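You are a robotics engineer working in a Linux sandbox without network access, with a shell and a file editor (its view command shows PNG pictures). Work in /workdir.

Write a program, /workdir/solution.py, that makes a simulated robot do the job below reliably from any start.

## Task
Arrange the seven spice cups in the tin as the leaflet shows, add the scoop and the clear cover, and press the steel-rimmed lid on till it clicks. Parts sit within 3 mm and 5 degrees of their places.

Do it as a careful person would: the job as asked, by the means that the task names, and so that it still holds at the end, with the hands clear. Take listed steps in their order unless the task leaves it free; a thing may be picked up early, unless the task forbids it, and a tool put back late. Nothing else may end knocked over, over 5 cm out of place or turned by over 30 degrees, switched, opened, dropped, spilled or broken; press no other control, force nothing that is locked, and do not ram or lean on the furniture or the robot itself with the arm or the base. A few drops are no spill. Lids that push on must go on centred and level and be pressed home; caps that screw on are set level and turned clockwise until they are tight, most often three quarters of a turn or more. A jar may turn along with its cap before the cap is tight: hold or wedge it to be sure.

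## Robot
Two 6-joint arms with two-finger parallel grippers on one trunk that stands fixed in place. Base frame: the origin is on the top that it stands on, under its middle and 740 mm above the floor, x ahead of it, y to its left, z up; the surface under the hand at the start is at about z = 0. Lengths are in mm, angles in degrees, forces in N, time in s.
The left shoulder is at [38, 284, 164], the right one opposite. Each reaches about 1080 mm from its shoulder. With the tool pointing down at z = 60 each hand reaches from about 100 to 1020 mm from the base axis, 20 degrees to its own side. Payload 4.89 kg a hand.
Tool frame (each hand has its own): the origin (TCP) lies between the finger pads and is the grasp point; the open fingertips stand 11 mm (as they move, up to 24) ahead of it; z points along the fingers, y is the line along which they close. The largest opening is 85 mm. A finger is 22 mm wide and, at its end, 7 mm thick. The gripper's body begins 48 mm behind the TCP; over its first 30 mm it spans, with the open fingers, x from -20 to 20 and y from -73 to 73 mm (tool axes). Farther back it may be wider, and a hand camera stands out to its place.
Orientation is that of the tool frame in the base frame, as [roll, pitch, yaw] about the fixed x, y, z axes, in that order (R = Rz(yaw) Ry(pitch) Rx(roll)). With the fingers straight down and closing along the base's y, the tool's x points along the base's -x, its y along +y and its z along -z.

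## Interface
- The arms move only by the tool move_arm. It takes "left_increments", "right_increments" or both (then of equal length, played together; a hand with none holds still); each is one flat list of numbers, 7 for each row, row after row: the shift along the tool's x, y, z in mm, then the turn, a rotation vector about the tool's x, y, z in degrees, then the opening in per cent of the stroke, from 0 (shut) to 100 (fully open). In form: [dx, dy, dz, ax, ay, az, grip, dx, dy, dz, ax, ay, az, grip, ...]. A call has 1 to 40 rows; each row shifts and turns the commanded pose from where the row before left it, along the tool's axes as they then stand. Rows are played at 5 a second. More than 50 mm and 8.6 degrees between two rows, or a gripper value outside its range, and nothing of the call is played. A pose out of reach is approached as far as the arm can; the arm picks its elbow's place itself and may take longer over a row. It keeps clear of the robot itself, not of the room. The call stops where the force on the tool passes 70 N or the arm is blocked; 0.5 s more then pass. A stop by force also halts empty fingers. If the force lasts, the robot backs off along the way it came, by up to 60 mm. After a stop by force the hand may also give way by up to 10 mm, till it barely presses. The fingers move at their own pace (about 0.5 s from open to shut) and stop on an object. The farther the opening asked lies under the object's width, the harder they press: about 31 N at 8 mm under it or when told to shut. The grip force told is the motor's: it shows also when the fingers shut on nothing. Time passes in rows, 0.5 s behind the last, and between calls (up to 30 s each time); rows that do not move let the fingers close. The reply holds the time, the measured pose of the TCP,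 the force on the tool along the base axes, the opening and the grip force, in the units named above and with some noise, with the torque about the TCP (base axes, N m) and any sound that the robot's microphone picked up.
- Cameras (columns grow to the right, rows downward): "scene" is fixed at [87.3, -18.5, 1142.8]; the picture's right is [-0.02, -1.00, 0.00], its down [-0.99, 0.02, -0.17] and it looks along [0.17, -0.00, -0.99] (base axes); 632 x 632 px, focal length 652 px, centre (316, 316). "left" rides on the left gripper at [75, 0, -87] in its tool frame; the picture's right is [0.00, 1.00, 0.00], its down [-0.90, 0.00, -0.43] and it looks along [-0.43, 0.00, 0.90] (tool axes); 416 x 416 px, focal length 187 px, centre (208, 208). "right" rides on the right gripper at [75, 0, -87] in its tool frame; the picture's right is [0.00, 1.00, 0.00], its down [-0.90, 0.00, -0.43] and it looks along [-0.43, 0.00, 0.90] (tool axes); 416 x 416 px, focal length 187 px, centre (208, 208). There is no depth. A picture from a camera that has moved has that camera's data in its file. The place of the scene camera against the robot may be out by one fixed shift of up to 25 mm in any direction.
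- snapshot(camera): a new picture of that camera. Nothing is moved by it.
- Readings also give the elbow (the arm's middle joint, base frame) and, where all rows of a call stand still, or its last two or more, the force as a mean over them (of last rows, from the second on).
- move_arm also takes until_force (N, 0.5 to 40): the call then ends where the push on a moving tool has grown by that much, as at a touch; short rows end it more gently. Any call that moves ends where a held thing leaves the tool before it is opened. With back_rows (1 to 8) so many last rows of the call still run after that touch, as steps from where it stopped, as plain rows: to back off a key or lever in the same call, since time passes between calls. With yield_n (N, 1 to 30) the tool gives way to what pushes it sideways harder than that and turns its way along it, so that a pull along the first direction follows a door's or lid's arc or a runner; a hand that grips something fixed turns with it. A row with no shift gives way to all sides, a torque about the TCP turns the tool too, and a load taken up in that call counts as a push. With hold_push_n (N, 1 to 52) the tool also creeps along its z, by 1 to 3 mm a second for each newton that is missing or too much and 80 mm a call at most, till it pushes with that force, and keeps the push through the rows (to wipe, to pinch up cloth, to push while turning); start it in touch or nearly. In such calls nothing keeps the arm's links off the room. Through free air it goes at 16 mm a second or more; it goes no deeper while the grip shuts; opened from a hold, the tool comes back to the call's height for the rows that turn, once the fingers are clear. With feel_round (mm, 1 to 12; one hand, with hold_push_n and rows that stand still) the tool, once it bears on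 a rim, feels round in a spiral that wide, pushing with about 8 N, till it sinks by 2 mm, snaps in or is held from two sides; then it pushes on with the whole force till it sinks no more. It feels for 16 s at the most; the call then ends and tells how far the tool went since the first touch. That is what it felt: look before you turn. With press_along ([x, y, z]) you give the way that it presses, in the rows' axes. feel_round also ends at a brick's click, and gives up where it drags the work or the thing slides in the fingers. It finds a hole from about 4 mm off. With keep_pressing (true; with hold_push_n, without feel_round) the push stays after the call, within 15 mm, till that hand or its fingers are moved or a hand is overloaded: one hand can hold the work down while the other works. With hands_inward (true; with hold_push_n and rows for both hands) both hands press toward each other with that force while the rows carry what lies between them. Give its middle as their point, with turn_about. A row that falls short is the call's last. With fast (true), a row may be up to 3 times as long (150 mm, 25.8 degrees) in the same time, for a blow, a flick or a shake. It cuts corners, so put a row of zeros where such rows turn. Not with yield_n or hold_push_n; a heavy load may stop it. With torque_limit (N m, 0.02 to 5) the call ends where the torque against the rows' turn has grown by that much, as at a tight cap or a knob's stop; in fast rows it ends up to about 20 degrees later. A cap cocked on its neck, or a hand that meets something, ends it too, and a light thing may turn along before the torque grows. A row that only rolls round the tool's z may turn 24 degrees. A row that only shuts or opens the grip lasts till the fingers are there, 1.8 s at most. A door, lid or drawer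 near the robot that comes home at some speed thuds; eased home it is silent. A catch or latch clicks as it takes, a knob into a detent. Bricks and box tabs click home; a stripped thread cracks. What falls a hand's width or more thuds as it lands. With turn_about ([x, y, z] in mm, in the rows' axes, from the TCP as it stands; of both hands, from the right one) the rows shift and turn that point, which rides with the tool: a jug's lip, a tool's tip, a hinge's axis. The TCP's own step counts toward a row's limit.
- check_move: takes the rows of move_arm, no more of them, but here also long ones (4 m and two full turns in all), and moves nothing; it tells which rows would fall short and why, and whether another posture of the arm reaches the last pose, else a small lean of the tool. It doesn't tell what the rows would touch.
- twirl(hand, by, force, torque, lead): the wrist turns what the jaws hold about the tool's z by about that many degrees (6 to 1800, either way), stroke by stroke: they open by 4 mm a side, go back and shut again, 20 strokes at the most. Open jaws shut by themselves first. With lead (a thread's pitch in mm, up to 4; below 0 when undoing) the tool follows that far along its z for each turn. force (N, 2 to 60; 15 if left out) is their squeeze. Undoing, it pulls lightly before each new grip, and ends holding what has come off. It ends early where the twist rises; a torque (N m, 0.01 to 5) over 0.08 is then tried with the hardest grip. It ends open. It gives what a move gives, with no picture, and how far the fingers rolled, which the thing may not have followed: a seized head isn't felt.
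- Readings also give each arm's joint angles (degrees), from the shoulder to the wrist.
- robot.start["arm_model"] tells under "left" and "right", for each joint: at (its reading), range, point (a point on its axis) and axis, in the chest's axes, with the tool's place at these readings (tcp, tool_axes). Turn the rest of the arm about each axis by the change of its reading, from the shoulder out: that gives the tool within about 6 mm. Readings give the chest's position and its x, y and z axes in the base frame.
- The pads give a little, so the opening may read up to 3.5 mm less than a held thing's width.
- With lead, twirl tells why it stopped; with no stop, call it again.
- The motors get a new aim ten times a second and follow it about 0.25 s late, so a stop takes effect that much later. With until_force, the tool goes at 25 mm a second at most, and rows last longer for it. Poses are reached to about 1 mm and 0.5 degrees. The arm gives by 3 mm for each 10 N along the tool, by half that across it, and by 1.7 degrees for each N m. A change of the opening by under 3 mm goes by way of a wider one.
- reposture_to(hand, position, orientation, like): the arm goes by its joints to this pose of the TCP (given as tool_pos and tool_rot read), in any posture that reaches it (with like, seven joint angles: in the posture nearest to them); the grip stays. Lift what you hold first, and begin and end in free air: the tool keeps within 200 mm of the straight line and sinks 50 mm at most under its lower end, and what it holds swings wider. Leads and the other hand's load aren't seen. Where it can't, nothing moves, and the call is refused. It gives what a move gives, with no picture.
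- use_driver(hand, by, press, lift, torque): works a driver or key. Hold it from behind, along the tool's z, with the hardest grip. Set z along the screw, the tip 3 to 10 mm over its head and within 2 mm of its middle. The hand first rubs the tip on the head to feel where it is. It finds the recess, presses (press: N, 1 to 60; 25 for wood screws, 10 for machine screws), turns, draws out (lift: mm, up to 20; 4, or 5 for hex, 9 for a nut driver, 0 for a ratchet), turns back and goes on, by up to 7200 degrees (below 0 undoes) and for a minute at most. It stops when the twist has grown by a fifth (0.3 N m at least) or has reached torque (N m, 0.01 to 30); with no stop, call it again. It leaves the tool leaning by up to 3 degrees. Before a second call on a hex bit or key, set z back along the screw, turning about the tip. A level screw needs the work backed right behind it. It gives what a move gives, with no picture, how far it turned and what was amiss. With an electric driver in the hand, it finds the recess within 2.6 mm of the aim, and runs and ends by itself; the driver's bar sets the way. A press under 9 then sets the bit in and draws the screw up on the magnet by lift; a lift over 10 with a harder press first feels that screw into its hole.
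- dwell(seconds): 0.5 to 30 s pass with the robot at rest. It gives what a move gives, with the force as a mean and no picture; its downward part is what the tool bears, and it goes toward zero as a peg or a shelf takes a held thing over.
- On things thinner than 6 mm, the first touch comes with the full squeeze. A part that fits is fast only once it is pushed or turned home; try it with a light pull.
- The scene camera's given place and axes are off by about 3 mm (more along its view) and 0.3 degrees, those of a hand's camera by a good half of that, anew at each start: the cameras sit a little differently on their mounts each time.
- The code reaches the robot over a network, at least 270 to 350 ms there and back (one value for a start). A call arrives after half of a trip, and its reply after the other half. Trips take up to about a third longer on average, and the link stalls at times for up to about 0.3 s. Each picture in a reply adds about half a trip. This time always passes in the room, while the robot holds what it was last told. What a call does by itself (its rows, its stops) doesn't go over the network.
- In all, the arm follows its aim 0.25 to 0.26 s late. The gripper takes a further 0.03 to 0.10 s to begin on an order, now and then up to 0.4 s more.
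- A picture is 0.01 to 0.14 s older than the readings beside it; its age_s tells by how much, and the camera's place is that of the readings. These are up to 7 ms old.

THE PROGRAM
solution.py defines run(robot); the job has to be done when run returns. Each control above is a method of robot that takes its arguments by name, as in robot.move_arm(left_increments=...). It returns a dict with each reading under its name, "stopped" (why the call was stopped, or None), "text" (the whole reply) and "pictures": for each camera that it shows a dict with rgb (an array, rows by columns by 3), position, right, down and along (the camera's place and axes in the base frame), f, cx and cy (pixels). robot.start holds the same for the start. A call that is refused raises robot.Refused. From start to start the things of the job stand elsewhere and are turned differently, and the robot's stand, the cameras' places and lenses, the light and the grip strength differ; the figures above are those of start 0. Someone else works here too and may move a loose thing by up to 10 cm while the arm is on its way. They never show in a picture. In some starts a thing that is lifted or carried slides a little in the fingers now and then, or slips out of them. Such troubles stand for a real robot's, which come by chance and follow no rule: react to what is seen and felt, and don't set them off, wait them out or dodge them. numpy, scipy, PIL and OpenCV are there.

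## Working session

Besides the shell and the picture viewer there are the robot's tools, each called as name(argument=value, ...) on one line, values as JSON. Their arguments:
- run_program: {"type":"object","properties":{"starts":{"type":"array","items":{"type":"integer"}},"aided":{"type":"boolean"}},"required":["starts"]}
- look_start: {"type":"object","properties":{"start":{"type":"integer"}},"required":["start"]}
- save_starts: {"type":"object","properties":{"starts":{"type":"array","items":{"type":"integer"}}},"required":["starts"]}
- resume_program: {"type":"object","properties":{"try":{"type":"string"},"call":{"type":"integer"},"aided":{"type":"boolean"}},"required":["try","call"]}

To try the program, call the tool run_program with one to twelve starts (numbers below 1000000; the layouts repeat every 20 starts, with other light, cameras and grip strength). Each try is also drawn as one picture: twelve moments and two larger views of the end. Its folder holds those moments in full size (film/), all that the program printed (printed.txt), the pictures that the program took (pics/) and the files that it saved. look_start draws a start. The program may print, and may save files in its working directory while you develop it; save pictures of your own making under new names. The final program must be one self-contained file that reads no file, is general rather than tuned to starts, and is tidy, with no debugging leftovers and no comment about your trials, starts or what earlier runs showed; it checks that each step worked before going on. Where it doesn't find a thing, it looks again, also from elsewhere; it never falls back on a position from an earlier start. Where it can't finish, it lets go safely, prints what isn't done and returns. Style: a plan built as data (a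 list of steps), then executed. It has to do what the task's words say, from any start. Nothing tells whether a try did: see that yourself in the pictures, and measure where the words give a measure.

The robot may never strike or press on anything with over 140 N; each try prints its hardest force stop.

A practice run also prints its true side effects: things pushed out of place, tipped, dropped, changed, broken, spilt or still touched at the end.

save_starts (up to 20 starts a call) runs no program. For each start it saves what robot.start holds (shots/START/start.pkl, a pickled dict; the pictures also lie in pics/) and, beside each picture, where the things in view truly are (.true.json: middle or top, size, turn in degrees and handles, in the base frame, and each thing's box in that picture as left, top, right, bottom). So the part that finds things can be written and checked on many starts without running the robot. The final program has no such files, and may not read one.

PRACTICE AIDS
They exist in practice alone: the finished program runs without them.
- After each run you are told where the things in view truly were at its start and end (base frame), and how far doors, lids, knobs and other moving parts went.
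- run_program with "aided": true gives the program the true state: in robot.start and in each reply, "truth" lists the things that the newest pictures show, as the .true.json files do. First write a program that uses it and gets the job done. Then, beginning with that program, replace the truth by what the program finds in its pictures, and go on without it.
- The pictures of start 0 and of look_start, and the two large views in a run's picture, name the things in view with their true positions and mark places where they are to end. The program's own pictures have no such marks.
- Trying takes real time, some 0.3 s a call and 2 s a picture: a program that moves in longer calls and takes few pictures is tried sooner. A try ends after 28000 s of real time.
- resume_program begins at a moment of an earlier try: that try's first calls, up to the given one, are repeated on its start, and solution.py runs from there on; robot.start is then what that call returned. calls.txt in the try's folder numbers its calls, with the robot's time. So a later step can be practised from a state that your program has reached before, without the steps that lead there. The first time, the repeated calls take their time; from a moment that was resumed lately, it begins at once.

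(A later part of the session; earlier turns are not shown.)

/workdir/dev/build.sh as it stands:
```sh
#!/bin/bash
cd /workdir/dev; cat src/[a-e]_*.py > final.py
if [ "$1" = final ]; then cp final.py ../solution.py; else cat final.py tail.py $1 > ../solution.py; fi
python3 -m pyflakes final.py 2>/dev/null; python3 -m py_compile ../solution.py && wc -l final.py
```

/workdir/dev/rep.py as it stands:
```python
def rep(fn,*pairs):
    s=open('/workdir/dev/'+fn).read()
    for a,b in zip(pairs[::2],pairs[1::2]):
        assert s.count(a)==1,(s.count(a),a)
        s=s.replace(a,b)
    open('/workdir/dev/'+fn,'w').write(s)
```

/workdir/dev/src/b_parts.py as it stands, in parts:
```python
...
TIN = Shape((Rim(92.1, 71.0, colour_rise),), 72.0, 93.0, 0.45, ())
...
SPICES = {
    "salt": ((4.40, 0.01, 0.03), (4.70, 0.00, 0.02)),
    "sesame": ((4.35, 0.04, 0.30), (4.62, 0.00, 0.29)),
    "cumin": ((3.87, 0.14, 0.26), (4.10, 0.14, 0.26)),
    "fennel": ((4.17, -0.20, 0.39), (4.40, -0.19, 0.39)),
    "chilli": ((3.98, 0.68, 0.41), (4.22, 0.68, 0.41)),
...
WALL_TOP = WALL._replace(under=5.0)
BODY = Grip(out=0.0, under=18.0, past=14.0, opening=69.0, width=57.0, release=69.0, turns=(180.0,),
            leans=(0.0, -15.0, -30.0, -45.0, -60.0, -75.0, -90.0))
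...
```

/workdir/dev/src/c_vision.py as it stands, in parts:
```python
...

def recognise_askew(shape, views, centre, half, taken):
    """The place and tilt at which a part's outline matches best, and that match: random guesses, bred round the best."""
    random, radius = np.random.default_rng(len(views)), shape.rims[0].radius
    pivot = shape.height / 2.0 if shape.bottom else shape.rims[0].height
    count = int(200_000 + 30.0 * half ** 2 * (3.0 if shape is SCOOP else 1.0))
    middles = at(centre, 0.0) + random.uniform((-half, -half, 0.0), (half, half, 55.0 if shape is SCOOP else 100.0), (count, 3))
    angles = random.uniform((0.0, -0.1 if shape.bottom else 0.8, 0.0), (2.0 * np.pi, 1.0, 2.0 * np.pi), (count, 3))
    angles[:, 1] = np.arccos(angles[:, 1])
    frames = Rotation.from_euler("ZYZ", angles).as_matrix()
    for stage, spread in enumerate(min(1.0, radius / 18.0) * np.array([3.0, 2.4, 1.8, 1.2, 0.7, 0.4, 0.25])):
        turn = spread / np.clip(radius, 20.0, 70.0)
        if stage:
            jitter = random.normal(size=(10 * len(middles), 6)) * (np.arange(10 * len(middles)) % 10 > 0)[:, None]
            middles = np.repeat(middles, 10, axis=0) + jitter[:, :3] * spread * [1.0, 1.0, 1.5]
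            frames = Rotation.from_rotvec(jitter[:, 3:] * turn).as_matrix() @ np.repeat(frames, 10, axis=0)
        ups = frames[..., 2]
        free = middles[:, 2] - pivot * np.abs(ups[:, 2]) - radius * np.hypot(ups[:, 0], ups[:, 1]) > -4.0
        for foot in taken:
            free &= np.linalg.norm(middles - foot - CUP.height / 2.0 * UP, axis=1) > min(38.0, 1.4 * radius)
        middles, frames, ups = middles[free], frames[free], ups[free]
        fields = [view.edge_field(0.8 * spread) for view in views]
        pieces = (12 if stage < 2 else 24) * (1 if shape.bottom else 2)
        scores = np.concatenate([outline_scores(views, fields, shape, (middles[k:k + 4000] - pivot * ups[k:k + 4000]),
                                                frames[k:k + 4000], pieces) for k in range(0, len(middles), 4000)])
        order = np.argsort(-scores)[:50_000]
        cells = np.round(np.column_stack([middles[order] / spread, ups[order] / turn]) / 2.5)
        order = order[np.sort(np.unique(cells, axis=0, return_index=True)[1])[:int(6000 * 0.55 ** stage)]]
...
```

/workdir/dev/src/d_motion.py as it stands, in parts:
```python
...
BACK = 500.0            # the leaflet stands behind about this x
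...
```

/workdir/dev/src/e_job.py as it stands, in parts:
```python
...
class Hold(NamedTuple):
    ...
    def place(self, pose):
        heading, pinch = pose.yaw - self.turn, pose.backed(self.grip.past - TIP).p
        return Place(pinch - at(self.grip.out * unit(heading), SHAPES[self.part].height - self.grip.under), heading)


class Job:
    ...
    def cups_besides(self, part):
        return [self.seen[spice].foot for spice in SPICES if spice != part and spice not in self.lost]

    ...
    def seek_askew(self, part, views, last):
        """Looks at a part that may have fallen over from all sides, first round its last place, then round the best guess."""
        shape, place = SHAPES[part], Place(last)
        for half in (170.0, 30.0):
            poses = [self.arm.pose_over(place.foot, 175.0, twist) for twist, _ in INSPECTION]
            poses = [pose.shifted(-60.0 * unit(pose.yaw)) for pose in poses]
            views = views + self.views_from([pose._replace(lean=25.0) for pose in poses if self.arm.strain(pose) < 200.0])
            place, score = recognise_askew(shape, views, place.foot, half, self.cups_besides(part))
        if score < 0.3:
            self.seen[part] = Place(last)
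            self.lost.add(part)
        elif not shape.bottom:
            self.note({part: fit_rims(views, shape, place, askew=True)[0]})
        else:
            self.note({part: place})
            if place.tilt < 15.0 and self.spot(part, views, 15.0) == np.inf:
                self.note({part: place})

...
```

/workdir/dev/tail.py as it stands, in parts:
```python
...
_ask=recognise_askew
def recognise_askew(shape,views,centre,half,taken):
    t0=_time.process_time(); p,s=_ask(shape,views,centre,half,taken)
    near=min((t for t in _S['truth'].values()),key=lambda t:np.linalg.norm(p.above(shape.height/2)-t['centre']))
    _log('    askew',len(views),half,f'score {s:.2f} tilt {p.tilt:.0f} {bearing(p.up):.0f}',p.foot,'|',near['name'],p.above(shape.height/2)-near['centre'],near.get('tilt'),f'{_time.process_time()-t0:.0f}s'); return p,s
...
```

```bash
cd /workdir/dev; python3 - <<'E'
from rep import rep
rep('src/e_job.py',
'''        return [self.seen[spice].foot for spice in SPICES if spice != part and spice not in self.lost]''',
'''        return [self.seen[spice].foot for spice in SPICES if part not in (spice, "tin") and spice not in self.lost]''',
'''recognise_askew(shape, views, place.foot, half, self.cups_besides(part))
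        if score < 0.3:''',
'''recognise_askew(shape, views, place.foot, half, self.cups_besides(part), self.seen["tin"].foot)
        if score < 0.35 or place.foot[0] > BACK + 70.0:''')
rep('src/c_vision.py',
'def recognise_askew(shape, views, centre, half, taken):','def recognise_askew(shape, views, centre, half, taken, tin):',
'''        free = middles[:, 2] - pivot * np.abs(ups[:, 2]) - radius * np.hypot(ups[:, 0], ups[:, 1]) > -4.0
        for foot in taken:
''','''        lowest = middles[:, 2] - pivot * np.abs(ups[:, 2]) - radius * np.hypot(ups[:, 0], ups[:, 1])
        borne = np.linalg.norm((middles - tin)[:, :2], axis=1) < TIN.reach + radius
        free = (lowest > -4.0) & (lowest < np.where(borne, TIN.height + 4.0, 17.0))
        for foot in taken:
''')
rep('src/b_parts.py','width=57.0, release=69.0','width=58.5, release=69.0')
rep('tail.py','def recognise_askew(shape,views,centre,half,taken):','def recognise_askew(shape,views,centre,half,taken,tin):','_ask(shape,views,centre,half,taken)','_ask(shape,views,centre,half,taken,tin)')
E
grep -h "BODY\|askew" /workdir/runs/027_*/log.txt | grep askew | awk '{print $5}' | sort -n | uniq -c | head -30; grep -h -B0 -A30 "^ASIDE" /workdir/runs/027_*/log.txt | grep -E " w (5[0-9]|6[0-3])\." | cut -c1-110 | head -20
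```

```text
     14 cumin
      8 lid
     47 mustard
      8 turmeric
      3 0.42
      5 0.45
      6 0.46
      2 0.47
      3 0.48
      1 0.49
      1 0.50
      1 0.51
      1 0.55
      4 0.56
      3 0.58
  m 882.4 r 3  [329.    6.7  89.4] -187.2 w 58.0 F [-1.1, 0.3, 0.4] 
  m 884.3 r 5  [328.4   6.5 110.2] -187.2 w 58.0 F [0.1, -1.2, -0.7] 
  m 885.9 r 3  [329.6   6.1 137.1] -187.2 w 58.0 F [-0.5, -0.4, -0.1] 
  m 894.5 r 36  [445.7 261.8 121.3] -89.1 w 58.0 F [0.0, -0.5, -0.4] 
  m 899.1 r 19 {'until_force': 4.0} [447.1 259.3  67.7] -89.4 w 58.0 F [0.0, 0.3, -0.7] 
  m 902.6 r 13 {'until_force': 4.0} [447.7 259.6  35.6] -89.4 w 58.0 F [0.2, 0.3, 0.0] stopped in row 12 (righ
  m 904.1 r 3  [447.7 259.7  35.5] -89.4 w 58.0 F [-0.1, 1.3, -0.1] 
  m 512.3 l 3  [368.4 163.   44.5] -268.9 w 57.3 F [0.6, 0.1, 2.6] 
  m 514.2 l 5  [368.7 164.   64.4] -268.9 w 57.3 F [-0.6, 0.0, -1.4] 
  m 516.3 l 6  [368.  164.1 135. ] -268.9 w 57.3 F [-0.1, -0.1, -0.1] 
  m 522.4 l 24  [450.7 222.5 121.7] -59.6 w 57.3 F [-0.5, 0.1, -1.3] 
  m 527.0 l 18 {'until_force': 4.0} [452.2 222.2  69.5] -59.5 w 57.3 F [0.0, 1.2, -1.0] 
  m 530.3 l 13 {'until_force': 4.0} [452.4 222.6  39.5] -59.5 w 57.3 F [0.5, -0.4, 0.7] stopped in row 12 (lef
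  m 531.7 l 3  [452.5 222.7  39.3] -59.6 w 57.3 F [0.5, -0.5, -0.6] 
  m 679.0 r 3  [462.2 -27.9  82.8] -244.8 w 60.0 F [1.9, 1.9, 2.7] 
  m 792.4 r 3  [459.6 -24.2  80.2] -235.3 w 59.3 F [3.1, 0.3, 2.6] 
  m 794.3 r 5  [460.1 -24.7  97.9] -235.3 w 60.3 F [-0.7, -0.9, -5.8] 
  m 796.2 r 3  [460.5 -23.9 133.5] -235.3 w 57.9 F [-0.1, -0.3, 0.1] 
  m 799.7 r 12  [445.1 215.3 121.8] -239.3 w 57.9 F [0.4, 0.0, -0.9] 
  m 804.3 r 19 {'until_force': 4.0} [446.5 217.4  67.5] -239.3 w 57.9 F [-0.3, 1.2, -0.7] 
```

```bash
cd /workdir/dev; ./build.sh
```

```text
1206 final.py
```

run_program(starts=[16,9,2,11,21,23,24,26,28,30,32,33], aided=true)

```text
start 16: the program ran to its end; ended at 1493 s after 847 calls; force stops 0; side effects: none; picture: runs/028_start16/film.png
truly, at the start (base frame, mm): round spice tin middle [324.0, 58.0, 36.0], turned -95.0 degrees; salt cup middle [399.0, 226.0, 25.0], turned 90.0 degrees; turmeric cup middle [221.0, 315.0, 25.0], turned 90.0 degrees; mustard seed cup middle [399.0, 404.0, 25.0], turned 90.0 degrees; chilli cup middle [221.0, 226.0, 25.0], turned 90.0 degrees; fennel cup middle [163.0, 116.0, 21.0], turned 95.0 degrees; cumin cup middle [399.0, 315.0, 25.0], turned 90.0 degrees; sesame cup middle [310.0, 404.0, 25.0], turned 90.0 degrees; spice scoop middle [62.0, 273.0, 8.0], turned 105.0 degrees; clear inner cover middle [237.0, -177.0, 15.0], turned 90.0 degrees; steel-rimmed lid middle [445.0, -178.0, 23.0], turned 90.0 degrees; spice tin leaflet middle [579.0, 216.0, 133.0], turned -88.0 degrees; yellow dishcloth middle [440.0, 606.0, 18.0]; long maroon tray middle [345.0, -177.0, 7.0], turned -90.0 degrees; square blue tray middle [310.0, 315.0, 7.0], turned -90.0 degrees; red checked cloth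 middle [252.0, 620.0, 24.0]
truly, at the end (base frame, mm): round spice tin middle [326.0, 55.0, 36.0], turned -94.0 degrees; salt cup middle [324.0, 53.0, 25.0], turned 93.0 degrees; turmeric cup middle [325.0, -5.0, 25.0], turned 101.0 degrees; mustard seed cup middle [377.0, 25.0, 25.0], turned 40.0 degrees; chilli cup middle [377.0, 86.0, 25.0], turned 53.0 degrees; fennel cup middle [325.0, 116.0, 25.0], turned 35.0 degrees; cumin cup middle [272.0, 85.0, 25.0], turned 149.0 degrees; sesame cup middle [273.0, 25.0, 25.0], turned -114.0 degrees; spice scoop middle [324.0, 54.0, 36.0], turned -91.0 degrees; clear inner cover middle [325.0, 55.0, 57.0], turned 150.0 degrees; steel-rimmed lid middle [326.0, 55.0, 79.0], turned 130.0 degrees; spice tin leaflet middle [579.0, 216.0, 133.0], turned -88.0 degrees; long maroon tray middle [345.0, -177.0, 7.0], turned -90.0 degrees; square blue tray middle [310.0, 315.0, 7.0], turned -90.0 degrees
cumin: it is not where it was
nudge cumin 2.1
nudge mustard seed 1.8
nudge turmeric 2.4
aside scoop
aside scoop
nudge salt 3.4
aside scoop
nudge salt 2.3
The tin is filled and its lid has clicked home.

start 9: the program ran to its end; ended at 930 s after 518 calls; force stops 0; side effects: none; picture: runs/028_start9/film.png
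truly, at the start (base frame, mm): round spice tin middle [304.0, -54.0, 36.0], turned -90.0 degrees; salt cup middle [399.0, 126.0, 25.0], turned 90.0 degrees; turmeric cup middle [43.0, 169.0, 21.0], turned 141.0 degrees; mustard seed cup middle [399.0, 304.0, 25.0], turned 90.0 degrees; chilli cup middle [240.0, 145.0, 25.0], turned 95.0 degrees; fennel cup middle [221.0, 304.0, 25.0], turned 90.0 degrees; cumin cup middle [399.0, 215.0, 25.0], turned 90.0 degrees; sesame cup middle [310.0, 304.0, 25.0], turned 90.0 degrees; spice scoop middle [65.0, 251.0, 8.0], turned -76.0 degrees; clear inner cover middle [254.0, -287.0, 15.0], turned 91.0 degrees; steel-rimmed lid middle [462.0, -283.0, 23.0], turned 91.0 degrees; spice tin leaflet middle [590.0, 100.0, 133.0], turned -97.0 degrees; yellow dishcloth middle [440.0, 506.0, 18.0]; long maroon tray middle [362.0, -285.0, 7.0], turned -89.0 degrees; square blue tray middle [310.0, 215.0, 7.0], turned -90.0 degrees; red checked cloth middle [252.0, 520.0, 24.0]
truly, at the end (base frame, mm): round spice tin middle [302.0, -55.0, 36.0], turned -90.0 degrees; salt cup middle [302.0, -57.0, 25.0], turned 83.0 degrees; turmeric cup middle [301.0, -115.0, 25.0], turned 163.0 degrees; mustard seed cup middle [353.0, -86.0, 25.0], turned 3.0 degrees; chilli cup middle [355.0, -26.0, 25.0], turned 57.0 degrees; fennel cup middle [302.0, 4.0, 25.0], turned 106.0 degrees; cumin cup middle [250.0, -25.0, 25.0], turned -4.0 degrees; sesame cup middle [250.0, -85.0, 25.0], turned 66.0 degrees; spice scoop middle [301.0, -57.0, 36.0], turned -91.0 degrees; clear inner cover middle [302.0, -55.0, 57.0], turned 61.0 degrees; steel-rimmed lid middle [302.0, -55.0, 79.0], turned 81.0 degrees; long maroon tray middle [362.0, -285.0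, 7.0], turned -89.0 degrees; spice tin leaflet middle [590.0, 100.0, 133.0], turned -97.0 degrees; square blue tray middle [310.0, 215.0, 7.0], turned -90.0 degrees
nudge salt 1.8
nudge sesame 1.8
The tin is filled and its lid has clicked home.

start 2: the program ran to its end; ended at 1736 s after 928 calls; force stops 0; side effects: none; picture: runs/028_start2/film.png
truly, at the start (base frame, mm): round spice tin middle [374.0, -4.0, 36.0], turned -93.0 degrees; salt cup middle [316.0, 262.0, 25.0], turned -141.0 degrees; turmeric cup middle [66.0, 223.0, 21.0], turned -62.0 degrees; mustard seed cup middle [449.0, 354.0, 25.0], turned 90.0 degrees; chilli cup middle [169.0, 78.0, 21.0], turned 32.0 degrees; fennel cup middle [271.0, 354.0, 25.0], turned 90.0 degrees; cumin cup middle [432.0, 212.0, 25.0], turned 168.0 degrees; sesame cup middle [360.0, 354.0, 25.0], turned 90.0 degrees; spice scoop middle [566.0, 359.0, 8.0], turned -4.0 degrees; clear inner cover middle [290.0, -255.0, 15.0], turned 92.0 degrees; steel-rimmed lid middle [498.0, -249.0, 23.0], turned 92.0 degrees; spice tin leaflet middle [664.0, 100.0, 133.0], turned -91.0 degrees; yellow dishcloth middle [490.0, 556.0, 18.0]; long maroon tray middle [398.0, -252.0, 7.0], turned -88.0 degrees; square blue tray middle [360.0, 265.0, 7.0], turned -90.0 degrees; red checked cloth middle [302.0, 570.0, 24.0]
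truly, at the end (base frame, mm): round spice tin middle [377.0, -6.0, 36.0], turned -92.0 degrees; salt cup middle [378.0, -8.0, 25.0], turned -172.0 degrees; turmeric cup middle [378.0, -66.0, 25.0], turned -67.0 degrees; mustard seed cup middle [430.0, -36.0, 25.0], turned 40.0 degrees; chilli cup middle [428.0, 26.0, 25.0], turned -11.0 degrees; fennel cup middle [376.0, 54.0, 25.0], turned 112.0 degrees; cumin cup middle [324.0, 23.0, 25.0], turned 137.0 degrees; sesame cup middle [326.0, -37.0, 25.0], turned 128.0 degrees; spice scoop middle [378.0, -7.0, 36.0], turned -89.0 degrees; clear inner cover middle [378.0, -6.0, 57.0], turned 64.0 degrees; steel-rimmed lid middle [377.0, -6.0, 79.0], turned 109.0 degrees; spice tin leaflet middle [664.0, 99.0, 133.0], turned -91.0 degrees; long maroon tray middle [398.0, -252.0, 7.0], turned -88.0 degrees; square blue tray middle [360.0, 265.0, 7.0], turned -90.0 degrees
nudge salt 2.2
nudge salt 2.0
sesame: stopped in row 1 (right hand): the held thing left the tool
sesame: stopped in row 1 (left hand): the held thing left the tool
nudge cumin 1.8
nudge turmeric 2.0
scoop: the fingers did not close on it
scoop: the fingers did not close on it
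scoop: the fingers did not close on it
scoop: the fingers did not close on it
cover: stopped in row 1 (left hand): the held thing left the tool
The tin is filled and its lid has clicked home.

start 11: the program ran to its end; ended at 965 s after 553 calls; force stops 0; side effects: none; picture: runs/028_start11/film.png
truly, at the start (base frame, mm): round spice tin middle [355.0, -35.0, 36.0], turned -92.0 degrees; salt cup middle [449.0, 126.0, 25.0], turned 90.0 degrees; turmeric cup middle [118.0, 176.0, 21.0], turned -87.0 degrees; mustard seed cup middle [449.0, 304.0, 25.0], turned 90.0 degrees; chilli cup middle [158.0, -46.0, 21.0], turned 7.0 degrees; fennel cup middle [271.0, 304.0, 25.0], turned 90.0 degrees; cumin cup middle [346.0, 197.0, 25.0], turned 149.0 degrees; sesame cup middle [360.0, 304.0, 25.0], turned 90.0 degrees; spice scoop middle [518.0, 7.0, 8.0], turned 119.0 degrees; clear inner cover middle [292.0, -310.0, 15.0], turned 90.0 degrees; steel-rimmed lid middle [500.0, -310.0, 23.0], turned 90.0 degrees; spice tin leaflet middle [655.0, 112.0, 133.0], turned -89.0 degrees; stone mortar middle [700.0, -490.0, 45.0], turned -90.0 degrees; long maroon tray middle [400.0, -310.0, 7.0], turned -90.0 degrees; lid middle [690.0, -640.0, 126.0], turned -90.0 degrees; square blue tray middle [360.0, 215.0, 7.0], turned -90.0 degrees
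truly, at the end (base frame, mm): round spice tin middle [356.0, -35.0, 36.0], turned -91.0 degrees; salt cup middle [354.0, -36.0, 25.0], turned 83.0 degrees; turmeric cup middle [356.0, -96.0, 25.0], turned -77.0 degrees; mustard seed cup middle [407.0, -64.0, 25.0], turned 51.0 degrees; chilli cup middle [407.0, -5.0, 25.0], turned -20.0 degrees; fennel cup middle [355.0, 26.0, 25.0], turned 112.0 degrees; cumin cup middle [303.0, -5.0, 25.0], turned 49.0 degrees; sesame cup middle [303.0, -64.0, 25.0], turned 68.0 degrees; spice scoop middle [354.0, -35.0, 36.0], turned -90.0 degrees; clear inner cover middle [356.0, -35.0, 57.0], turned 60.0 degrees; steel-rimmed lid middle [356.0, -35.0, 79.0], turned 120.0 degrees; square blue tray middle [360.0, 215.0, 7.0], turned -90.0 degrees; spice tin leaflet middle [655.0, 112.0, 133.0], turned -89.0 degrees; long maroon tray middle [400.0, -310.0, 7.0], turned -90.0 degrees
nudge sesame 1.7
nudge sesame 1.7
nudge chilli 1.6
The tin is filled and its lid has clicked home.

start 21: the program ran to its end; ended at 797 s after 475 calls; force stops 0; side effects: none; picture: runs/028_start21/film.png
truly, at the start (base frame, mm): round spice tin middle [388.0, 0.0, 36.0], turned -98.0 degrees; salt cup middle [449.0, 176.0, 25.0], turned 90.0 degrees; turmeric cup middle [271.0, 265.0, 25.0], turned 90.0 degrees; mustard seed cup middle [346.0, 181.0, 25.0], turned 45.0 degrees; chilli cup middle [232.0, 31.0, 21.0], turned -75.0 degrees; fennel cup middle [271.0, 354.0, 25.0], turned 90.0 degrees; cumin cup middle [449.0, 265.0, 25.0], turned 90.0 degrees; sesame cup middle [360.0, 354.0, 25.0], turned 90.0 degrees; spice scoop middle [162.0, 120.0, 8.0], turned -115.0 degrees; clear inner cover middle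 [294.0, -232.0, 15.0], turned 89.0 degrees; steel-rimmed lid middle [502.0, -237.0, 23.0], turned 89.0 degrees; spice tin leaflet middle [651.0, 141.0, 133.0], turned -90.0 degrees; square blue tray middle [360.0, 265.0, 7.0], turned -90.0 degrees; yellow dishcloth middle [490.0, 556.0, 18.0]; long maroon tray middle [402.0, -235.0, 7.0], turned -91.0 degrees
truly, at the end (base frame, mm): round spice tin middle [388.0, 1.0, 36.0], turned -98.0 degrees; salt cup middle [387.0, 0.0, 25.0], turned 82.0 degrees; turmeric cup middle [387.0, -58.0, 25.0], turned 108.0 degrees; mustard seed cup middle [439.0, -28.0, 25.0], turned -43.0 degrees; chilli cup middle [440.0, 31.0, 25.0], turned -98.0 degrees; fennel cup middle [389.0, 61.0, 25.0], turned 114.0 degrees; cumin cup middle [336.0, 32.0, 25.0], turned -2.0 degrees; sesame cup middle [335.0, -29.0, 25.0], turned -51.0 degrees; spice scoop middle [387.0, 2.0, 36.0], turned -91.0 degrees; clear inner cover middle [387.0, 1.0, 57.0], turned 170.0 degrees; steel-rimmed lid middle [388.0, 1.0, 79.0], turned -162.0 degrees; spice tin leaflet middle [651.0, 141.0, 133.0], turned -90.0 degrees; long maroon tray middle [402.0, -235.0, 7.0], turned -91.0 degrees; square blue tray middle [360.0, 265.0, 7.0], turned -90.0 degrees
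lid: it is not where it was
The tin is filled and its lid has clicked home.

start 23: the program ran to its end; ended at 1019 s after 579 calls; force stops 0; side effects: none; picture: runs/028_start23/film.png
truly, at the start (base frame, mm): round spice tin middle [437.0, -1.0, 36.0], turned -173.0 degrees; salt cup middle [449.0, 176.0, 25.0], turned 90.0 degrees; turmeric cup middle [365.0, 241.0, 25.0], turned 39.0 degrees; mustard seed cup middle [449.0, 354.0, 25.0], turned 90.0 degrees; chilli cup middle [271.0, 176.0, 25.0], turned 90.0 degrees; fennel cup middle [282.0, 67.0, 21.0], turned -62.0 degrees; cumin cup middle [449.0, 265.0, 25.0], turned 90.0 degrees; sesame cup middle [360.0, 354.0, 25.0], turned 90.0 degrees; spice scoop middle [197.0, 124.0, 8.0], turned 42.0 degrees; clear inner cover middle [281.0, -263.0, 15.0], turned 85.0 degrees; steel-rimmed lid middle [488.0, -282.0, 23.0], turned 85.0 degrees; spice tin leaflet middle [650.0, 110.0, 133.0], turned -90.0 degrees; yellow dishcloth middle [490.0, 556.0, 18.0]; square blue tray middle [360.0, 265.0, 7.0], turned -90.0 degrees; long maroon tray middle [388.0, -273.0, 7.0], turned -95.0 degrees; red checked cloth middle [301.0, 570.0, 24.0]
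truly, at the end (base frame, mm): round spice tin middle [437.0, -3.0, 36.0], turned -172.0 degrees; salt cup middle [437.0, -3.0, 25.0], turned 84.0 degrees; turmeric cup middle [438.0, -61.0, 25.0], turned -66.0 degrees; mustard seed cup middle [489.0, -31.0, 25.0], turned 13.0 degrees; chilli cup middle [489.0, 28.0, 25.0], turned 54.0 degrees; fennel cup middle [436.0, 57.0, 25.0], turned -29.0 degrees; cumin cup middle [384.0, 27.0, 25.0], turned -2.0 degrees; sesame cup middle [386.0, -33.0, 25.0], turned -53.0 degrees; spice scoop middle [437.0, -3.0, 36.0], turned -90.0 degrees; clear inner cover middle [437.0, -3.0, 57.0], turned 55.0 degrees; steel-rimmed lid middle [437.0, -3.0, 79.0], turned 145.0 degrees; spice tin leaflet middle [650.0, 110.0, 133.0], turned -90.0 degrees; long maroon tray middle [388.0, -273.0, 7.0], turned -95.0 degrees; square blue tray middle [360.0, 265.0, 7.0], turned -90.0 degrees
nudge sesame 2.1
mustard seed: it is not where it was
nudge mustard seed 1.7
nudge mustard seed 2.1
The tin is filled and its lid has clicked home.

start 24: the program ran to its end; ended at 915 s after 507 calls; force stops 0; side effects: none; picture: runs/028_start24/film.png
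truly, at the start (base frame, mm): round spice tin middle [369.0, -120.0, 36.0], turned -95.0 degrees; salt cup middle [453.0, 69.0, 25.0], turned 90.0 degrees; turmeric cup middle [276.0, 159.0, 25.0], turned 90.0 degrees; mustard seed cup middle [454.0, 247.0, 25.0], turned 90.0 degrees; chilli cup middle [275.0, 70.0, 25.0], turned 90.0 degrees; fennel cup middle [154.0, 55.0, 21.0], turned -24.0 degrees; cumin cup middle [454.0, 158.0, 25.0], turned 90.0 degrees; sesame cup middle [365.0, 247.0, 25.0], turned 90.0 degrees; spice scoop middle [574.0, 312.0, 8.0], turned -28.0 degrees; clear inner cover middle [309.0, -348.0, 15.0], turned 90.0 degrees; steel-rimmed lid middle [517.0, -347.0, 23.0], turned 90.0 degrees; yellow dishcloth middle [490.0, 456.0, 18.0]; stone mortar middle [700.0, -540.0, 45.0], turned -90.0 degrees; long maroon tray middle [417.0, -347.0, 7.0], turned -90.0 degrees; spice tin leaflet middle [664.0, 57.0, 133.0], turned -91.0 degrees; square blue tray middle [365.0, 158.0, 7.0], turned -90.0 degrees
truly, at the end (base frame, mm): round spice tin middle [370.0, -120.0, 36.0], turned -95.0 degrees; salt cup middle [369.0, -122.0, 25.0], turned 65.0 degrees; turmeric cup middle [370.0, -180.0, 25.0], turned 106.0 degrees; mustard seed cup middle [423.0, -149.0, 25.0], turned -1.0 degrees; chilli cup middle [422.0, -89.0, 25.0], turned 59.0 degrees; fennel cup middle [371.0, -60.0, 25.0], turned -6.0 degrees; cumin cup middle [319.0, -89.0, 25.0], turned 1.0 degrees; sesame cup middle [318.0, -149.0, 25.0], turned 51.0 degrees; spice scoop middle [369.0, -121.0, 36.0], turned -90.0 degrees; clear inner cover middle [370.0, -120.0, 57.0], turned 60.0 degrees; steel-rimmed lid middle [370.0, -120.0, 79.0], turned 130.0 degrees; long maroon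 tray middle [417.0, -347.0, 7.0], turned -90.0 degrees; square blue tray middle [365.0, 158.0, 7.0], turned -90.0 degrees; spice tin leaflet middle [664.0, 57.0, 133.0], turned -91.0 degrees
The tin is filled and its lid has clicked home.

start 26: the program ran to its end; ended at 903 s after 538 calls; force stops 0; side effects: none; picture: runs/028_start26/film.png
truly, at the start (base frame, mm): round spice tin middle [282.0, -91.0, 36.0], turned 5.0 degrees; salt cup middle [449.0, 76.0, 25.0], turned 90.0 degrees; turmeric cup middle [271.0, 165.0, 25.0], turned 90.0 degrees; mustard seed cup middle [449.0, 254.0, 25.0], turned 90.0 degrees; chilli cup middle [271.0, 76.0, 25.0], turned 90.0 degrees; fennel cup middle [271.0, 254.0, 25.0], turned 90.0 degrees; cumin cup middle [449.0, 165.0, 25.0], turned 90.0 degrees; sesame cup middle [360.0, 254.0, 25.0], turned 90.0 degrees; spice scoop middle [526.0, -66.0, 8.0], turned -95.0 degrees; clear inner cover middle [296.0, -347.0, 15.0], turned 91.0 degrees; steel-rimmed lid middle [504.0, -342.0, 23.0], turned 91.0 degrees; spice tin leaflet middle [662.0, 4.0, 133.0], turned -91.0 degrees; long maroon tray middle [404.0, -345.0, 7.0], turned -89.0 degrees; yellow dishcloth middle [490.0, 456.0, 18.0]; square blue tray middle [360.0, 165.0, 7.0], turned -90.0 degrees; stone mortar middle [700.0, -540.0, 45.0], turned -90.0 degrees
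truly, at the end (base frame, mm): round spice tin middle [282.0, -91.0, 36.0], turned 4.0 degrees; salt cup middle [281.0, -92.0, 25.0], turned 84.0 degrees; turmeric cup middle [281.0, -152.0, 25.0], turned 133.0 degrees; mustard seed cup middle [334.0, -122.0, 25.0], turned 2.0 degrees; chilli cup middle [334.0, -62.0, 25.0], turned 61.0 degrees; fennel cup middle [283.0, -31.0, 25.0], turned 113.0 degrees; cumin cup middle [230.0, -62.0, 25.0], turned -176.0 degrees; sesame cup middle [229.0, -121.0, 25.0], turned 67.0 degrees; spice scoop middle [281.0, -93.0, 36.0], turned -90.0 degrees; clear inner cover middle [283.0, -92.0, 57.0], turned 62.0 degrees; steel-rimmed lid middle [282.0, -91.0, 79.0], turned -168.0 degrees; square blue tray middle [360.0, 165.0, 7.0], turned -90.0 degrees; long maroon tray middle [404.0, -345.0, 7.0], turned -89.0 degrees; spice tin leaflet middle [662.0, 4.0, 133.0], turned -91.0 degrees
cumin: it is not where it was
nudge chilli 2.1
The tin is filled and its lid has clicked home.

start 28: the program ran to its end; ended at 985 s after 553 calls; force stops 0; side effects: none; picture: runs/028_start28/film.png
truly, at the start (base frame, mm): round spice tin middle [408.0, -48.0, 36.0], turned -93.0 degrees; salt cup middle [449.0, 126.0, 25.0], turned 90.0 degrees; turmeric cup middle [271.0, 215.0, 25.0], turned 90.0 degrees; mustard seed cup middle [449.0, 304.0, 25.0], turned 90.0 degrees; chilli cup middle [162.0, 28.0, 21.0], turned 81.0 degrees; fennel cup middle [154.0, 153.0, 21.0], turned 5.0 degrees; cumin cup middle [449.0, 215.0, 25.0], turned 90.0 degrees; sesame cup middle [360.0, 304.0, 25.0], turned 90.0 degrees; spice scoop middle [554.0, 351.0, 8.0], turned -147.0 degrees; clear inner cover middle [293.0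, -293.0, 15.0], turned 89.0 degrees; steel-rimmed lid middle [501.0, -296.0, 23.0], turned 89.0 degrees; spice tin leaflet middle [619.0, 61.0, 133.0], turned -89.0 degrees; yellow dishcloth middle [490.0, 506.0, 18.0]; long maroon tray middle [401.0, -295.0, 7.0], turned -91.0 degrees
truly, at the end (base frame, mm): round spice tin middle [409.0, -48.0, 36.0], turned -92.0 degrees; salt cup middle [408.0, -49.0, 25.0], turned 87.0 degrees; turmeric cup middle [408.0, -108.0, 25.0], turned 107.0 degrees; mustard seed cup middle [461.0, -78.0, 25.0], turned 52.0 degrees; chilli cup middle [460.0, -18.0, 25.0], turned 41.0 degrees; fennel cup middle [408.0, 11.0, 25.0], turned 18.0 degrees; cumin cup middle [356.0, -18.0, 25.0], turned 0.0 degrees; sesame cup middle [356.0, -78.0, 25.0], turned 50.0 degrees; spice scoop middle [408.0, -47.0, 36.0], turned -91.0 degrees; clear inner cover middle [409.0, -49.0, 57.0], turned 60.0 degrees; steel-rimmed lid middle [409.0, -48.0, 79.0], turned 59.0 degrees; spice tin leaflet middle [619.0, 61.0, 133.0], turned -89.0 degrees; long maroon tray middle [401.0, -295.0, 7.0], turned -91.0 degrees; square blue tray middle [360.0, 215.0, 7.0], turned -90.0 degrees
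nudge mustard seed 1.9
scoop: the fingers did not close on it
The tin is filled and its lid has clicked home.

start 30: the program ran to its end; ended at 967 s after 571 calls; force stops 0; side effects: none; picture: runs/028_start30/film.png
truly, at the start (base frame, mm): round spice tin middle [369.0, -38.0, 36.0], turned -88.0 degrees; salt cup middle [307.0, 171.0, 25.0], turned 7.0 degrees; turmeric cup middle [192.0, -2.0, 21.0], turned 145.0 degrees; mustard seed cup middle [454.0, 331.0, 25.0], turned 95.0 degrees; chilli cup middle [129.0, 106.0, 21.0], turned -146.0 degrees; fennel cup middle [277.0, 316.0, 25.0], turned 95.0 degrees; cumin cup middle [402.0, 241.0, 25.0], turned 32.0 degrees; sesame cup middle [109.0, 245.0, 21.0], turned 103.0 degrees; spice scoop middle [518.0, 1.0, 8.0], turned -89.0 degrees; clear inner cover middle [282.0, -303.0, 15.0], turned 77.0 degrees; steel-rimmed lid middle [485.0, -350.0, 23.0], turned 77.0 degrees; long maroon tray middle [388.0, -327.0, 7.0], turned -103.0 degrees; spice tin leaflet middle [660.0, 58.0, 133.0], turned -89.0 degrees; square blue tray middle [373.0, 235.0, 7.0], turned -85.0 degrees; stone mortar middle [700.0, -490.0, 45.0], turned -90.0 degrees
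truly, at the end (base frame, mm): round spice tin middle [368.0, -39.0, 36.0], turned -88.0 degrees; salt cup middle [368.0, -40.0, 25.0], turned -16.0 degrees; turmeric cup middle [368.0, -98.0, 25.0], turned 129.0 degrees; mustard seed cup middle [421.0, -70.0, 25.0], turned 52.0 degrees; chilli cup middle [421.0, -8.0, 25.0], turned 162.0 degrees; fennel cup middle [369.0, 21.0, 25.0], turned 113.0 degrees; cumin cup middle [317.0, -7.0, 25.0], turned -58.0 degrees; sesame cup middle [316.0, -67.0, 25.0], turned 46.0 degrees; spice scoop middle [367.0, -39.0, 36.0], turned -89.0 degrees; clear inner cover middle [368.0, -39.0, 57.0], turned 47.0 degrees; steel-rimmed lid middle [368.0, -39.0, 79.0], turned 117.0 degrees; spice tin leaflet middle [660.0, 58.0, 133.0], turned -89.0 degrees; square blue tray middle [373.0, 235.0, 7.0], turned -85.0 degrees; long maroon tray middle [388.0, -327.0, 7.0], turned -103.0 degrees
nudge sesame 2.7
nudge cumin 1.8
nudge chilli 1.7
The tin is filled and its lid has clicked home.

start 32: the program ran to its end; ended at 1205 s after 667 calls; force stops 0; side effects: none; picture: runs/028_start32/film.png
truly, at the start (base frame, mm): round spice tin middle [276.0, 12.0, 36.0], turned 79.0 degrees; salt cup middle [417.0, 272.0, 25.0], turned 73.0 degrees; turmeric cup middle [289.0, 293.0, 25.0], turned 91.0 degrees; mustard seed cup middle [124.0, 241.0, 21.0], turned 168.0 degrees; chilli cup middle [459.0, -74.0, 21.0], turned 63.0 degrees; fennel cup middle [287.0, 382.0, 25.0], turned 91.0 degrees; cumin cup middle [469.0, 50.0, 21.0], turned -138.0 degrees; sesame cup middle [416.0, 367.0, 25.0], turned -159.0 degrees; spice scoop middle [353.0, 245.0, 12.0], turned 81.0 degrees; clear inner cover middle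 [269.0, -267.0, 15.0], turned 79.0 degrees; steel-rimmed lid middle [473.0, -307.0, 23.0], turned 79.0 degrees; spice tin leaflet middle [643.0, 88.0, 133.0], turned -93.0 degrees; long maroon tray middle [375.0, -288.0, 7.0], turned -101.0 degrees; yellow dishcloth middle [490.0, 556.0, 18.0]; square blue tray middle [378.0, 295.0, 7.0], turned -89.0 degrees; stone mortar middle [700.0, -440.0, 45.0], turned -90.0 degrees
truly, at the end (base frame, mm): round spice tin middle [275.0, 12.0, 36.0], turned 78.0 degrees; salt cup middle [276.0, 11.0, 25.0], turned 83.0 degrees; turmeric cup middle [275.0, -48.0, 25.0], turned 135.0 degrees; mustard seed cup middle [327.0, -18.0, 25.0], turned 60.0 degrees; chilli cup middle [328.0, 41.0, 25.0], turned 65.0 degrees; fennel cup middle [276.0, 72.0, 25.0], turned -150.0 degrees; cumin cup middle [224.0, 42.0, 25.0], turned -150.0 degrees; sesame cup middle [223.0, -18.0, 25.0], turned -161.0 degrees; spice scoop middle [275.0, 11.0, 36.0], turned -90.0 degrees; clear inner cover middle [275.0, 11.0, 57.0], turned 48.0 degrees; steel-rimmed lid middle [275.0, 12.0, 79.0], turned 139.0 degrees; square blue tray middle [378.0, 295.0, 7.0], turned -89.0 degrees; long maroon tray middle [375.0, -288.0, 7.0], turned -101.0 degrees; spice tin leaflet middle [643.0, 88.0, 133.0], turned -93.0 degrees
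nudge mustard seed 1.9
nudge turmeric 2.8
aside scoop
nudge salt 2.7
The tin is filled and its lid has clicked home.

start 33: the program ran to its end; ended at 1021 s after 604 calls; force stops 0; side effects: none; picture: runs/028_start33/film.png
truly, at the start (base frame, mm): round spice tin middle [309.0, -49.0, 36.0], turned -95.0 degrees; salt cup middle [399.0, 126.0, 25.0], turned 90.0 degrees; turmeric cup middle [221.0, 215.0, 25.0], turned 90.0 degrees; mustard seed cup middle [399.0, 304.0, 25.0], turned 90.0 degrees; chilli cup middle [105.0, 15.0, 21.0], turned 36.0 degrees; fennel cup middle [221.0, 304.0, 25.0], turned 90.0 degrees; cumin cup middle [399.0, 215.0, 25.0], turned 90.0 degrees; sesame cup middle [310.0, 304.0, 25.0], turned 90.0 degrees; spice scoop middle [242.0, 377.0, 8.0], turned -17.0 degrees; clear inner cover middle [241.0, -279.0, 15.0], turned 89.0 degrees; steel-rimmed lid middle [449.0, -284.0, 23.0], turned 89.0 degrees; spice tin leaflet middle [593.0, 82.0, 133.0], turned -87.0 degrees; yellow dishcloth middle [440.0, 506.0, 18.0]; long maroon tray middle [349.0, -281.0, 7.0], turned -91.0 degrees
truly, at the end (base frame, mm): round spice tin middle [308.0, -49.0, 36.0], turned -94.0 degrees; salt cup middle [307.0, -50.0, 25.0], turned 80.0 degrees; turmeric cup middle [307.0, -108.0, 25.0], turned 108.0 degrees; mustard seed cup middle [359.0, -78.0, 25.0], turned 3.0 degrees; chilli cup middle [360.0, -19.0, 25.0], turned -6.0 degrees; fennel cup middle [307.0, 11.0, 25.0], turned 102.0 degrees; cumin cup middle [256.0, -19.0, 25.0], turned -6.0 degrees; sesame cup middle [256.0, -80.0, 25.0], turned 80.0 degrees; spice scoop middle [306.0, -51.0, 36.0], turned -93.0 degrees; clear inner cover middle [308.0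, -48.0, 57.0], turned 68.0 degrees; steel-rimmed lid middle [308.0, -49.0, 79.0], turned 108.0 degrees; long maroon tray middle [349.0, -281.0, 7.0], turned -91.0 degrees; spice tin leaflet middle [593.0, 82.0, 133.0], turned -87.0 degrees; square blue tray middle [310.0, 215.0, 7.0], turned -90.0 degrees
nudge salt 1.7
nudge fennel 1.8
nudge fennel 1.7
nudge chilli 1.7
nudge chilli 1.7
nudge salt 1.6
The tin is filled and its lid has clicked home.
```

```bash
cd /workdir/runs; awk '/^STEP scoop/{p=1} /^STEP cover/{p=0} p' 028_start2/log.txt | grep -v "^  pic" | cut -c1-190 | head -120
```

```text
STEP scoop 1
  m 1118.2 r 38  [ -64.9 -148.3  691.5] 89.8 w 0.2 F [-0.2, -0.6, 1.1] 
  m 1124.1 l 25  [378.8 105.3 297.6] -28.3 w 0.0 F [-0.7, 0.2, -0.2] 
  m 1125.1 l 1  [377.8 101.2 300.2] -28.5 w 0.0 F [-0.5, -0.6, -0.1] 
  m 1130.3 l 20  [376.7  -7.1 150.9] -264.6 w 0.0 F [-0.7, 0.4, 0.2] 
  m 1134.9 l 14  [376.5  -6.2 150.8] 5.6 w 0.0 F [0.4, 0.0, -0.1] 
  m 1139.5 l 14  [376.5  -5.5 151.2] -84.6 w 0.0 F [0.1, -0.3, -0.3] 
  m 1144.2 l 14  [376.4  -5.6 150.8] -174.4 w 0.0 F [-0.8, -0.8, -0.5] 
    see tin [376.7  -6.6   0. ]  err [-0.3 -0.6  0. ]
    rec 4 salt 0.73 0.9/4.6 | sesa 0.73 1.1/3.7 | cumi 0.71 1.0/3.7 | fenn 0.73 0.7/5.4 | chil 0.75 0.9/14.3 | must 0.70 1.0/4.0 | turm 0.83 0.7/8.8 rest 0.22
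    see salt [377.2  -5.7   4.7]  err [ 0.2 -0.7  0.7]
    see sesame [325.7 -37.4   4.6]  err [-0.3 -0.4  0.6]
    see cumin [323.7  22.4   3. ]  err [-0.3 -0.6 -1. ]
    see fennel [375.6  53.5   3.8]  err [-0.4 -0.5 -0.2]
    see chilli [428.1  25.7   3.4]  err [ 0.1 -0.3 -0.6]
    see mustard seed [429.5 -35.9   3. ]  err [ 0.5 -0.9 -1. ]
    see turmeric [378.5 -66.2   3.7]  err [ 0.5 -1.2 -0.3]
  ERR 1.0 salt [0.4 0.9 0.7] sesa [0.4 0.1 0.6] cumi [-0.5 -0.1 -1. ] fenn [-0.1  0.1 -0.2] chil [-0.1  1.4 -0.6] must [ 0.3 -0.3 -1. ] turm [ 0.7  0.4 -0.3]
  choice left [ 22.    0.    0.  354.5 -89. ]
  m 1153.3 l 26  [578.2 359.3 107.3] -5.4 w 18.1 F [-0.4, -0.6, 0.4] 
    rec 1 scoo 0.77 h0.77 rest 0.40
    see scoop [553.1 359.9   2.9] 355.5 err [-0.9  0.1  2.9]
  m 1157.7 l 9 {'until_force': 4.0} [592.1 356.4  68.4] -4.5 w 18.1 F [0.5, -1.0, 0.5] 
    rec 1 scoo 0.75 h0.72 rest 0.37
    see scoop [553.9 359.5   0.5] 355.5 err [-0.1 -0.3  0.5]
    see scoop [553.6 359.7   1.2] 355.5 err [-0.4 -0.1  1.2]
  m 1161.1 l 6 {'until_force': 4.0} [575.5 358.2  67.9] -4.5 w 18.1 F [-1.0, 0.0, -0.2] 
  m 1163.6 l 8 {'until_force': 4.0} [574.6 357.4  45.5] -4.5 w 18.1 F [0.3, -0.1, -0.7] 
  m 1165.1 l 3 {'until_force': 4.0} [575.6 357.8  37.5] -4.5 w 18.1 F [0.6, -0.4, -0.2] 
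  m 1166.8 l 3  [576.2 357.8  39.4] -4.5 w 0.0 F [1.1, -0.4, 4.8] 
  m 1169.0 l 3  [576.2 357.8  39.5] -4.5 w 17.9 F [0.0, 0.6, 0.0] 
SETBACK the fingers did not close on it
  m 1170.9 l 5  [576.  356.9  56.9] -4.5 w 17.9 F [-0.2, -0.4, 0.2] 
  m 1173.3 l 8  [575.7 358.3 150.2] -4.5 w 17.9 F [0.3, 0.3, 0.4] 
STEP scoop 2
  m 1177.5 l 14  [469.8 359.6 230.3] -90.7 w 0.2 F [1.2, 0.2, -0.1] 
  m 1183.4 l 20  [470.3 359.7 230. ] 9.5 w 0.2 F [-0.9, 0.5, -0.4] 
  m 1189.2 l 20  [470.2 359.8 230.2] -250.6 w 0.2 F [-0.1, 1.0, -0.3] 
    rec 3 scoo 0.69 h0.82 rest 0.39
    see scoop [553.5 358.8   1. ] 354.5 err [ 0.5 -0.3  1. ]
  m 1197.1 l 26  [505.  395.9 175. ] -37.3 w 0.2 F [0.0, 0.4, 0.5] 
  m 1201.6 l 14  [517.8 311.4 175.4] 52.9 w 0.2 F [0.2, -0.4, 1.0] 
    askew 5 170.0 score 0.55 tilt 10 -41 [551.3 360.3   2.6] | spice scoop [-12.6   1.4   2.5] 0 37s
  m 1236.2 l 14  [502.6 396.6 175.3] -37.0 w 0.2 F [0.6, 0.1, 0.5] 
  m 1240.8 l 14  [515.9 312.3 174. ] 53.1 w 0.2 F [0.2, -0.2, 0.1] 
    askew 7 30.0 score 0.56 tilt 2 169 [552.7 358.7   0.1] | spice scoop [-12.6   0.8   0.1] 0 10s
    see scoop [552.7 358.7   0.1] -4.816746061249455 err [-0.3 -0.3  0.1]
    rec 7 scoo 0.68 h0.86 rest 0.19
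    see scoop [553.3 358.7  -0.5] 354.5 err [ 0.3 -0.4 -0.5]
  m 1256.0 l 14  [376.5  -7.5 148. ] -264.4 w 0.2 F [-0.4, 0.2, -0.5] 
  m 1260.6 l 14  [377.3  -5.8 149.6] 5.5 w 0.2 F [-0.3, 0.8, -0.2] 
  m 1265.2 l 14  [377.5  -5.8 150. ] -84.4 w 0.2 F [0.1, 0.2, 0.5] 
  m 1269.8 l 14  [377.1  -6.7 150.5] -174.3 w 0.2 F [0.0, 0.0, -0.1] 
    see tin [376.8  -6.6   0. ]  err [-0.2 -0.6  0. ]
    rec 4 salt 0.75 0.9/4.5 | sesa 0.73 1.1/3.7 | cumi 0.71 1.0/3.6 | fenn 0.73 0.6/5.5 | chil 0.76 0.8/14.2 | must 0.69 1.1/4.1 | turm 0.82 0.8/8.8 rest 0.20
    see salt [377.   -5.7   4.5]  err [ 0.  -0.7  0.5]
    see sesame [325.8 -37.4   4.8]  err [-0.2 -0.4  0.8]
    see cumin [323.6  22.4   3. ]  err [-0.4 -0.6 -1. ]
    see fennel [375.5  53.4   3.8]  err [-0.5 -0.6 -0.2]
    see chilli [427.9  25.8   3.3]  err [-0.1 -0.2 -0.7]
    see mustard seed [429.4 -35.8   3.3]  err [ 0.4 -0.8 -0.7]
    see turmeric [378.4 -66.3   3.9]  err [ 0.4 -1.3 -0.1]
  ERR 1.0 salt [0.2 0.9 0.5] sesa [0.5 0.1 0.8] cumi [-0.7 -0.1 -1. ] fenn [-0.2 -0.1 -0.2] chil [-0.3  1.5 -0.7] must [ 0.1 -0.2 -0.7] turm [ 0.5  0.3 -0.1]
STEP scoop 3
  choice left [ 22.    0.    0.  354.5 -89. ]
  m 1279.1 l 27  [575.5 357.4 106. ] -5.4 w 18.0 F [0.0, 0.3, -0.2] 
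    rec 1 scoo 0.77 h0.76 rest 0.39
    see scoop [551.8 358.9   3.8] 354.5 err [-1.2 -0.1  3.8]
  m 1283.1 l 8 {'until_force': 4.0} [590.  355.8  68.8] -5.5 w 18.0 F [-0.6, -1.1, 0.4] 
    rec 1 scoo 0.76 h0.74 rest 0.36
    see scoop [552.7 359.1   1.2] 355.0 err [-0.3  0.   1.2]
    see scoop [552.5 359.    2. ] 355.0 err [-0.6 -0.1  2. ]
  m 1286.5 l 6 {'until_force': 4.0} [574.  357.9  69. ] -5.0 w 18.0 F [0.3, 0.1, -0.5] 
  m 1289.0 l 8 {'until_force': 4.0} [574.2 357.   45.2] -4.9 w 18.0 F [-0.1, -0.2, -0.1] 
  m 1290.5 l 3 {'until_force': 4.0} [574.2 357.1  37.5] -5.0 w 18.0 F [-0.9, -0.1, -0.6] 
  m 1292.2 l 3  [575.3 356.7  39.3] -5.0 w 0.2 F [0.7, -0.6, 4.7] 
  m 1294.3 l 3  [575.1 356.7  39.4] -5.0 w 18.0 F [-0.5, 0.7, 0.4] 
SETBACK the fingers did not close on it
  m 1296.1 l 5  [575.  356.9  58.4] -5.0 w 18.0 F [-0.2, 0.9, -0.1] 
  m 1298.6 l 8  [574.6 357.7 148.9] -5.0 w 18.0 F [-0.5, 0.1, 0.4] 
STEP scoop 4
  m 1302.8 l 14  [468.8 357.5 229.4] -90.8 w 0.0 F [1.6, 0.0, 0.4] 
    T spice scoop [561.0, 359.0, 8.0] -21.0 0
  m 1308.6 l 20  [469.6 359.1 230.6] 9.4 w 0.0 F [-0.7, -0.3, 1.0] 
  m 1314.3 l 20  [470.7 358.6 230.5] -250.7 w 0.0 F [-0.2, -0.1, 0.0] 
    rec 3 scoo 0.68 h0.81 rest 0.38
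    see scoop [549.6 363.1   1.8] 339.0 err [-0.2 -0.2  1.8]
  m 1319.9 l 14  [376.9  -6.6 150.8] -264.3 w 0.0 F [0.0, 0.0, 0.4] 
  m 1324.5 l 14  [376.9  -6.6 148.9] 5.5 w 0.0 F [0.3, 0.5, 0.3] 
  m 1329.2 l 14  [376.6  -6.3 149.7] -84.5 w 0.0 F [-0.4, -0.6, 0.4] 
  m 1333.7 l 14  [377.   -6.6 149.7] -174.6 w 0.0 F [0.6, 0.6, 0.5] 
    see tin [376.9  -6.4   0. ]  err [-0.1 -0.4  0. ]
    rec 4 salt 0.72 1.0/4.5 | sesa 0.72 1.0/3.5 | cumi 0.70 0.9/3.9 | fenn 0.71 0.6/5.7 | chil 0.76 0.9/14.3 | must 0.69 0.8/3.8 | turm 0.82 1.0/8.9 rest 0.21
    see salt [377.3  -5.3   4.8]  err [ 0.3 -0.3  0.8]
    see sesame [325.9 -37.2   5. ]  err [-0.1 -0.2  1. ]
    see cumin [323.9  22.5   3.3]  err [-0.1 -0.5 -0.7]
    see fennel [375.5  53.4   4.1]  err [-0.5 -0.6  0.1]
    see chilli [428.   25.8   3.9]  err [-0.  -0.2 -0.1]
    see mustard seed [429.5 -35.6   3.4]  err [ 0.5 -0.6 -0.6]
    see turmeric [378.4 -66.    3.6]  err [ 0.4 -1.  -0.4]
  ERR 1.0 salt [0.4 1.1 0.8] sesa [0.4 0.1 1. ] cumi [-0.5 -0.2 -0.7] fenn [-0.3 -0.2  0.1] chil [-0.3  1.3 -0.1] must [ 0.1 -0.1 -0.6] turm [ 0.5  0.3 -0.4]
STEP scoop 5
  choice left [ 22.   0.   0. 339. -89.]
  m 1342.7 l 26  [569.8 356.  106.5] -20.9 w 18.0 F [0.1, -0.2, -0.3] 
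    rec 1 scoo 0.78 h0.76 rest 0.40
    see scoop [548.3 363.3   3.2] 339.5 err [-1.5  0.   3.2]
  m 1346.9 l 9 {'until_force': 4.0} [584.8 350.7  68.7] -20.5 w 18.0 F [0.3, -0.5, -0.5] 
    rec 1 scoo 0.78 h0.74 rest 0.35
    see scoop [549.1 363.1   1. ] 339.0 err [-0.7 -0.2  1. ]
    see scoop [548.8 363.2   1.9] 339.0 err [-1.  -0.1  1.9]
  m 1350.3 l 6 {'until_force': 4.0} [568.8 355.   69.6] -21.0 w 18.0 F [1.2, 0.1, 0.3] 
  m 1352.8 l 8 {'until_force': 4.0} [570.2 354.8  46.1] -20.9 w 18.0 F [-0.6, 0.0, 0.3] 
  m 1354.2 l 3 {'until_force': 4.0} [568.9 355.   38.3] -20.9 w 18.0 F [0.5, -0.5, -0.2] 
  m 1355.9 l 3  [569.9 355.4  39.6] -20.9 w 0.0 F [0.2, 1.0, 3.2] 
  m 1357.6 l 3  [568.5 355.   37.8] -20.9 w 18.1 F [0.0, -0.2, -0.3] 
SETBACK the fingers did not close on it
  m 1359.4 l 5  [569.1 355.4  58.3] -20.9 w 18.1 F [-0.4, 0.1, -0.5] 
  m 1361.9 l 8  [568.9 355.5 150.4] -20.9 w 18.1 F [-1.1, 0.6, 0.2] 
STEP scoop 6
  m 1366.1 l 14  [469.6 363.  228.3] -89.9 w 0.1 F [0.3, 0.2, 0.4] 
```

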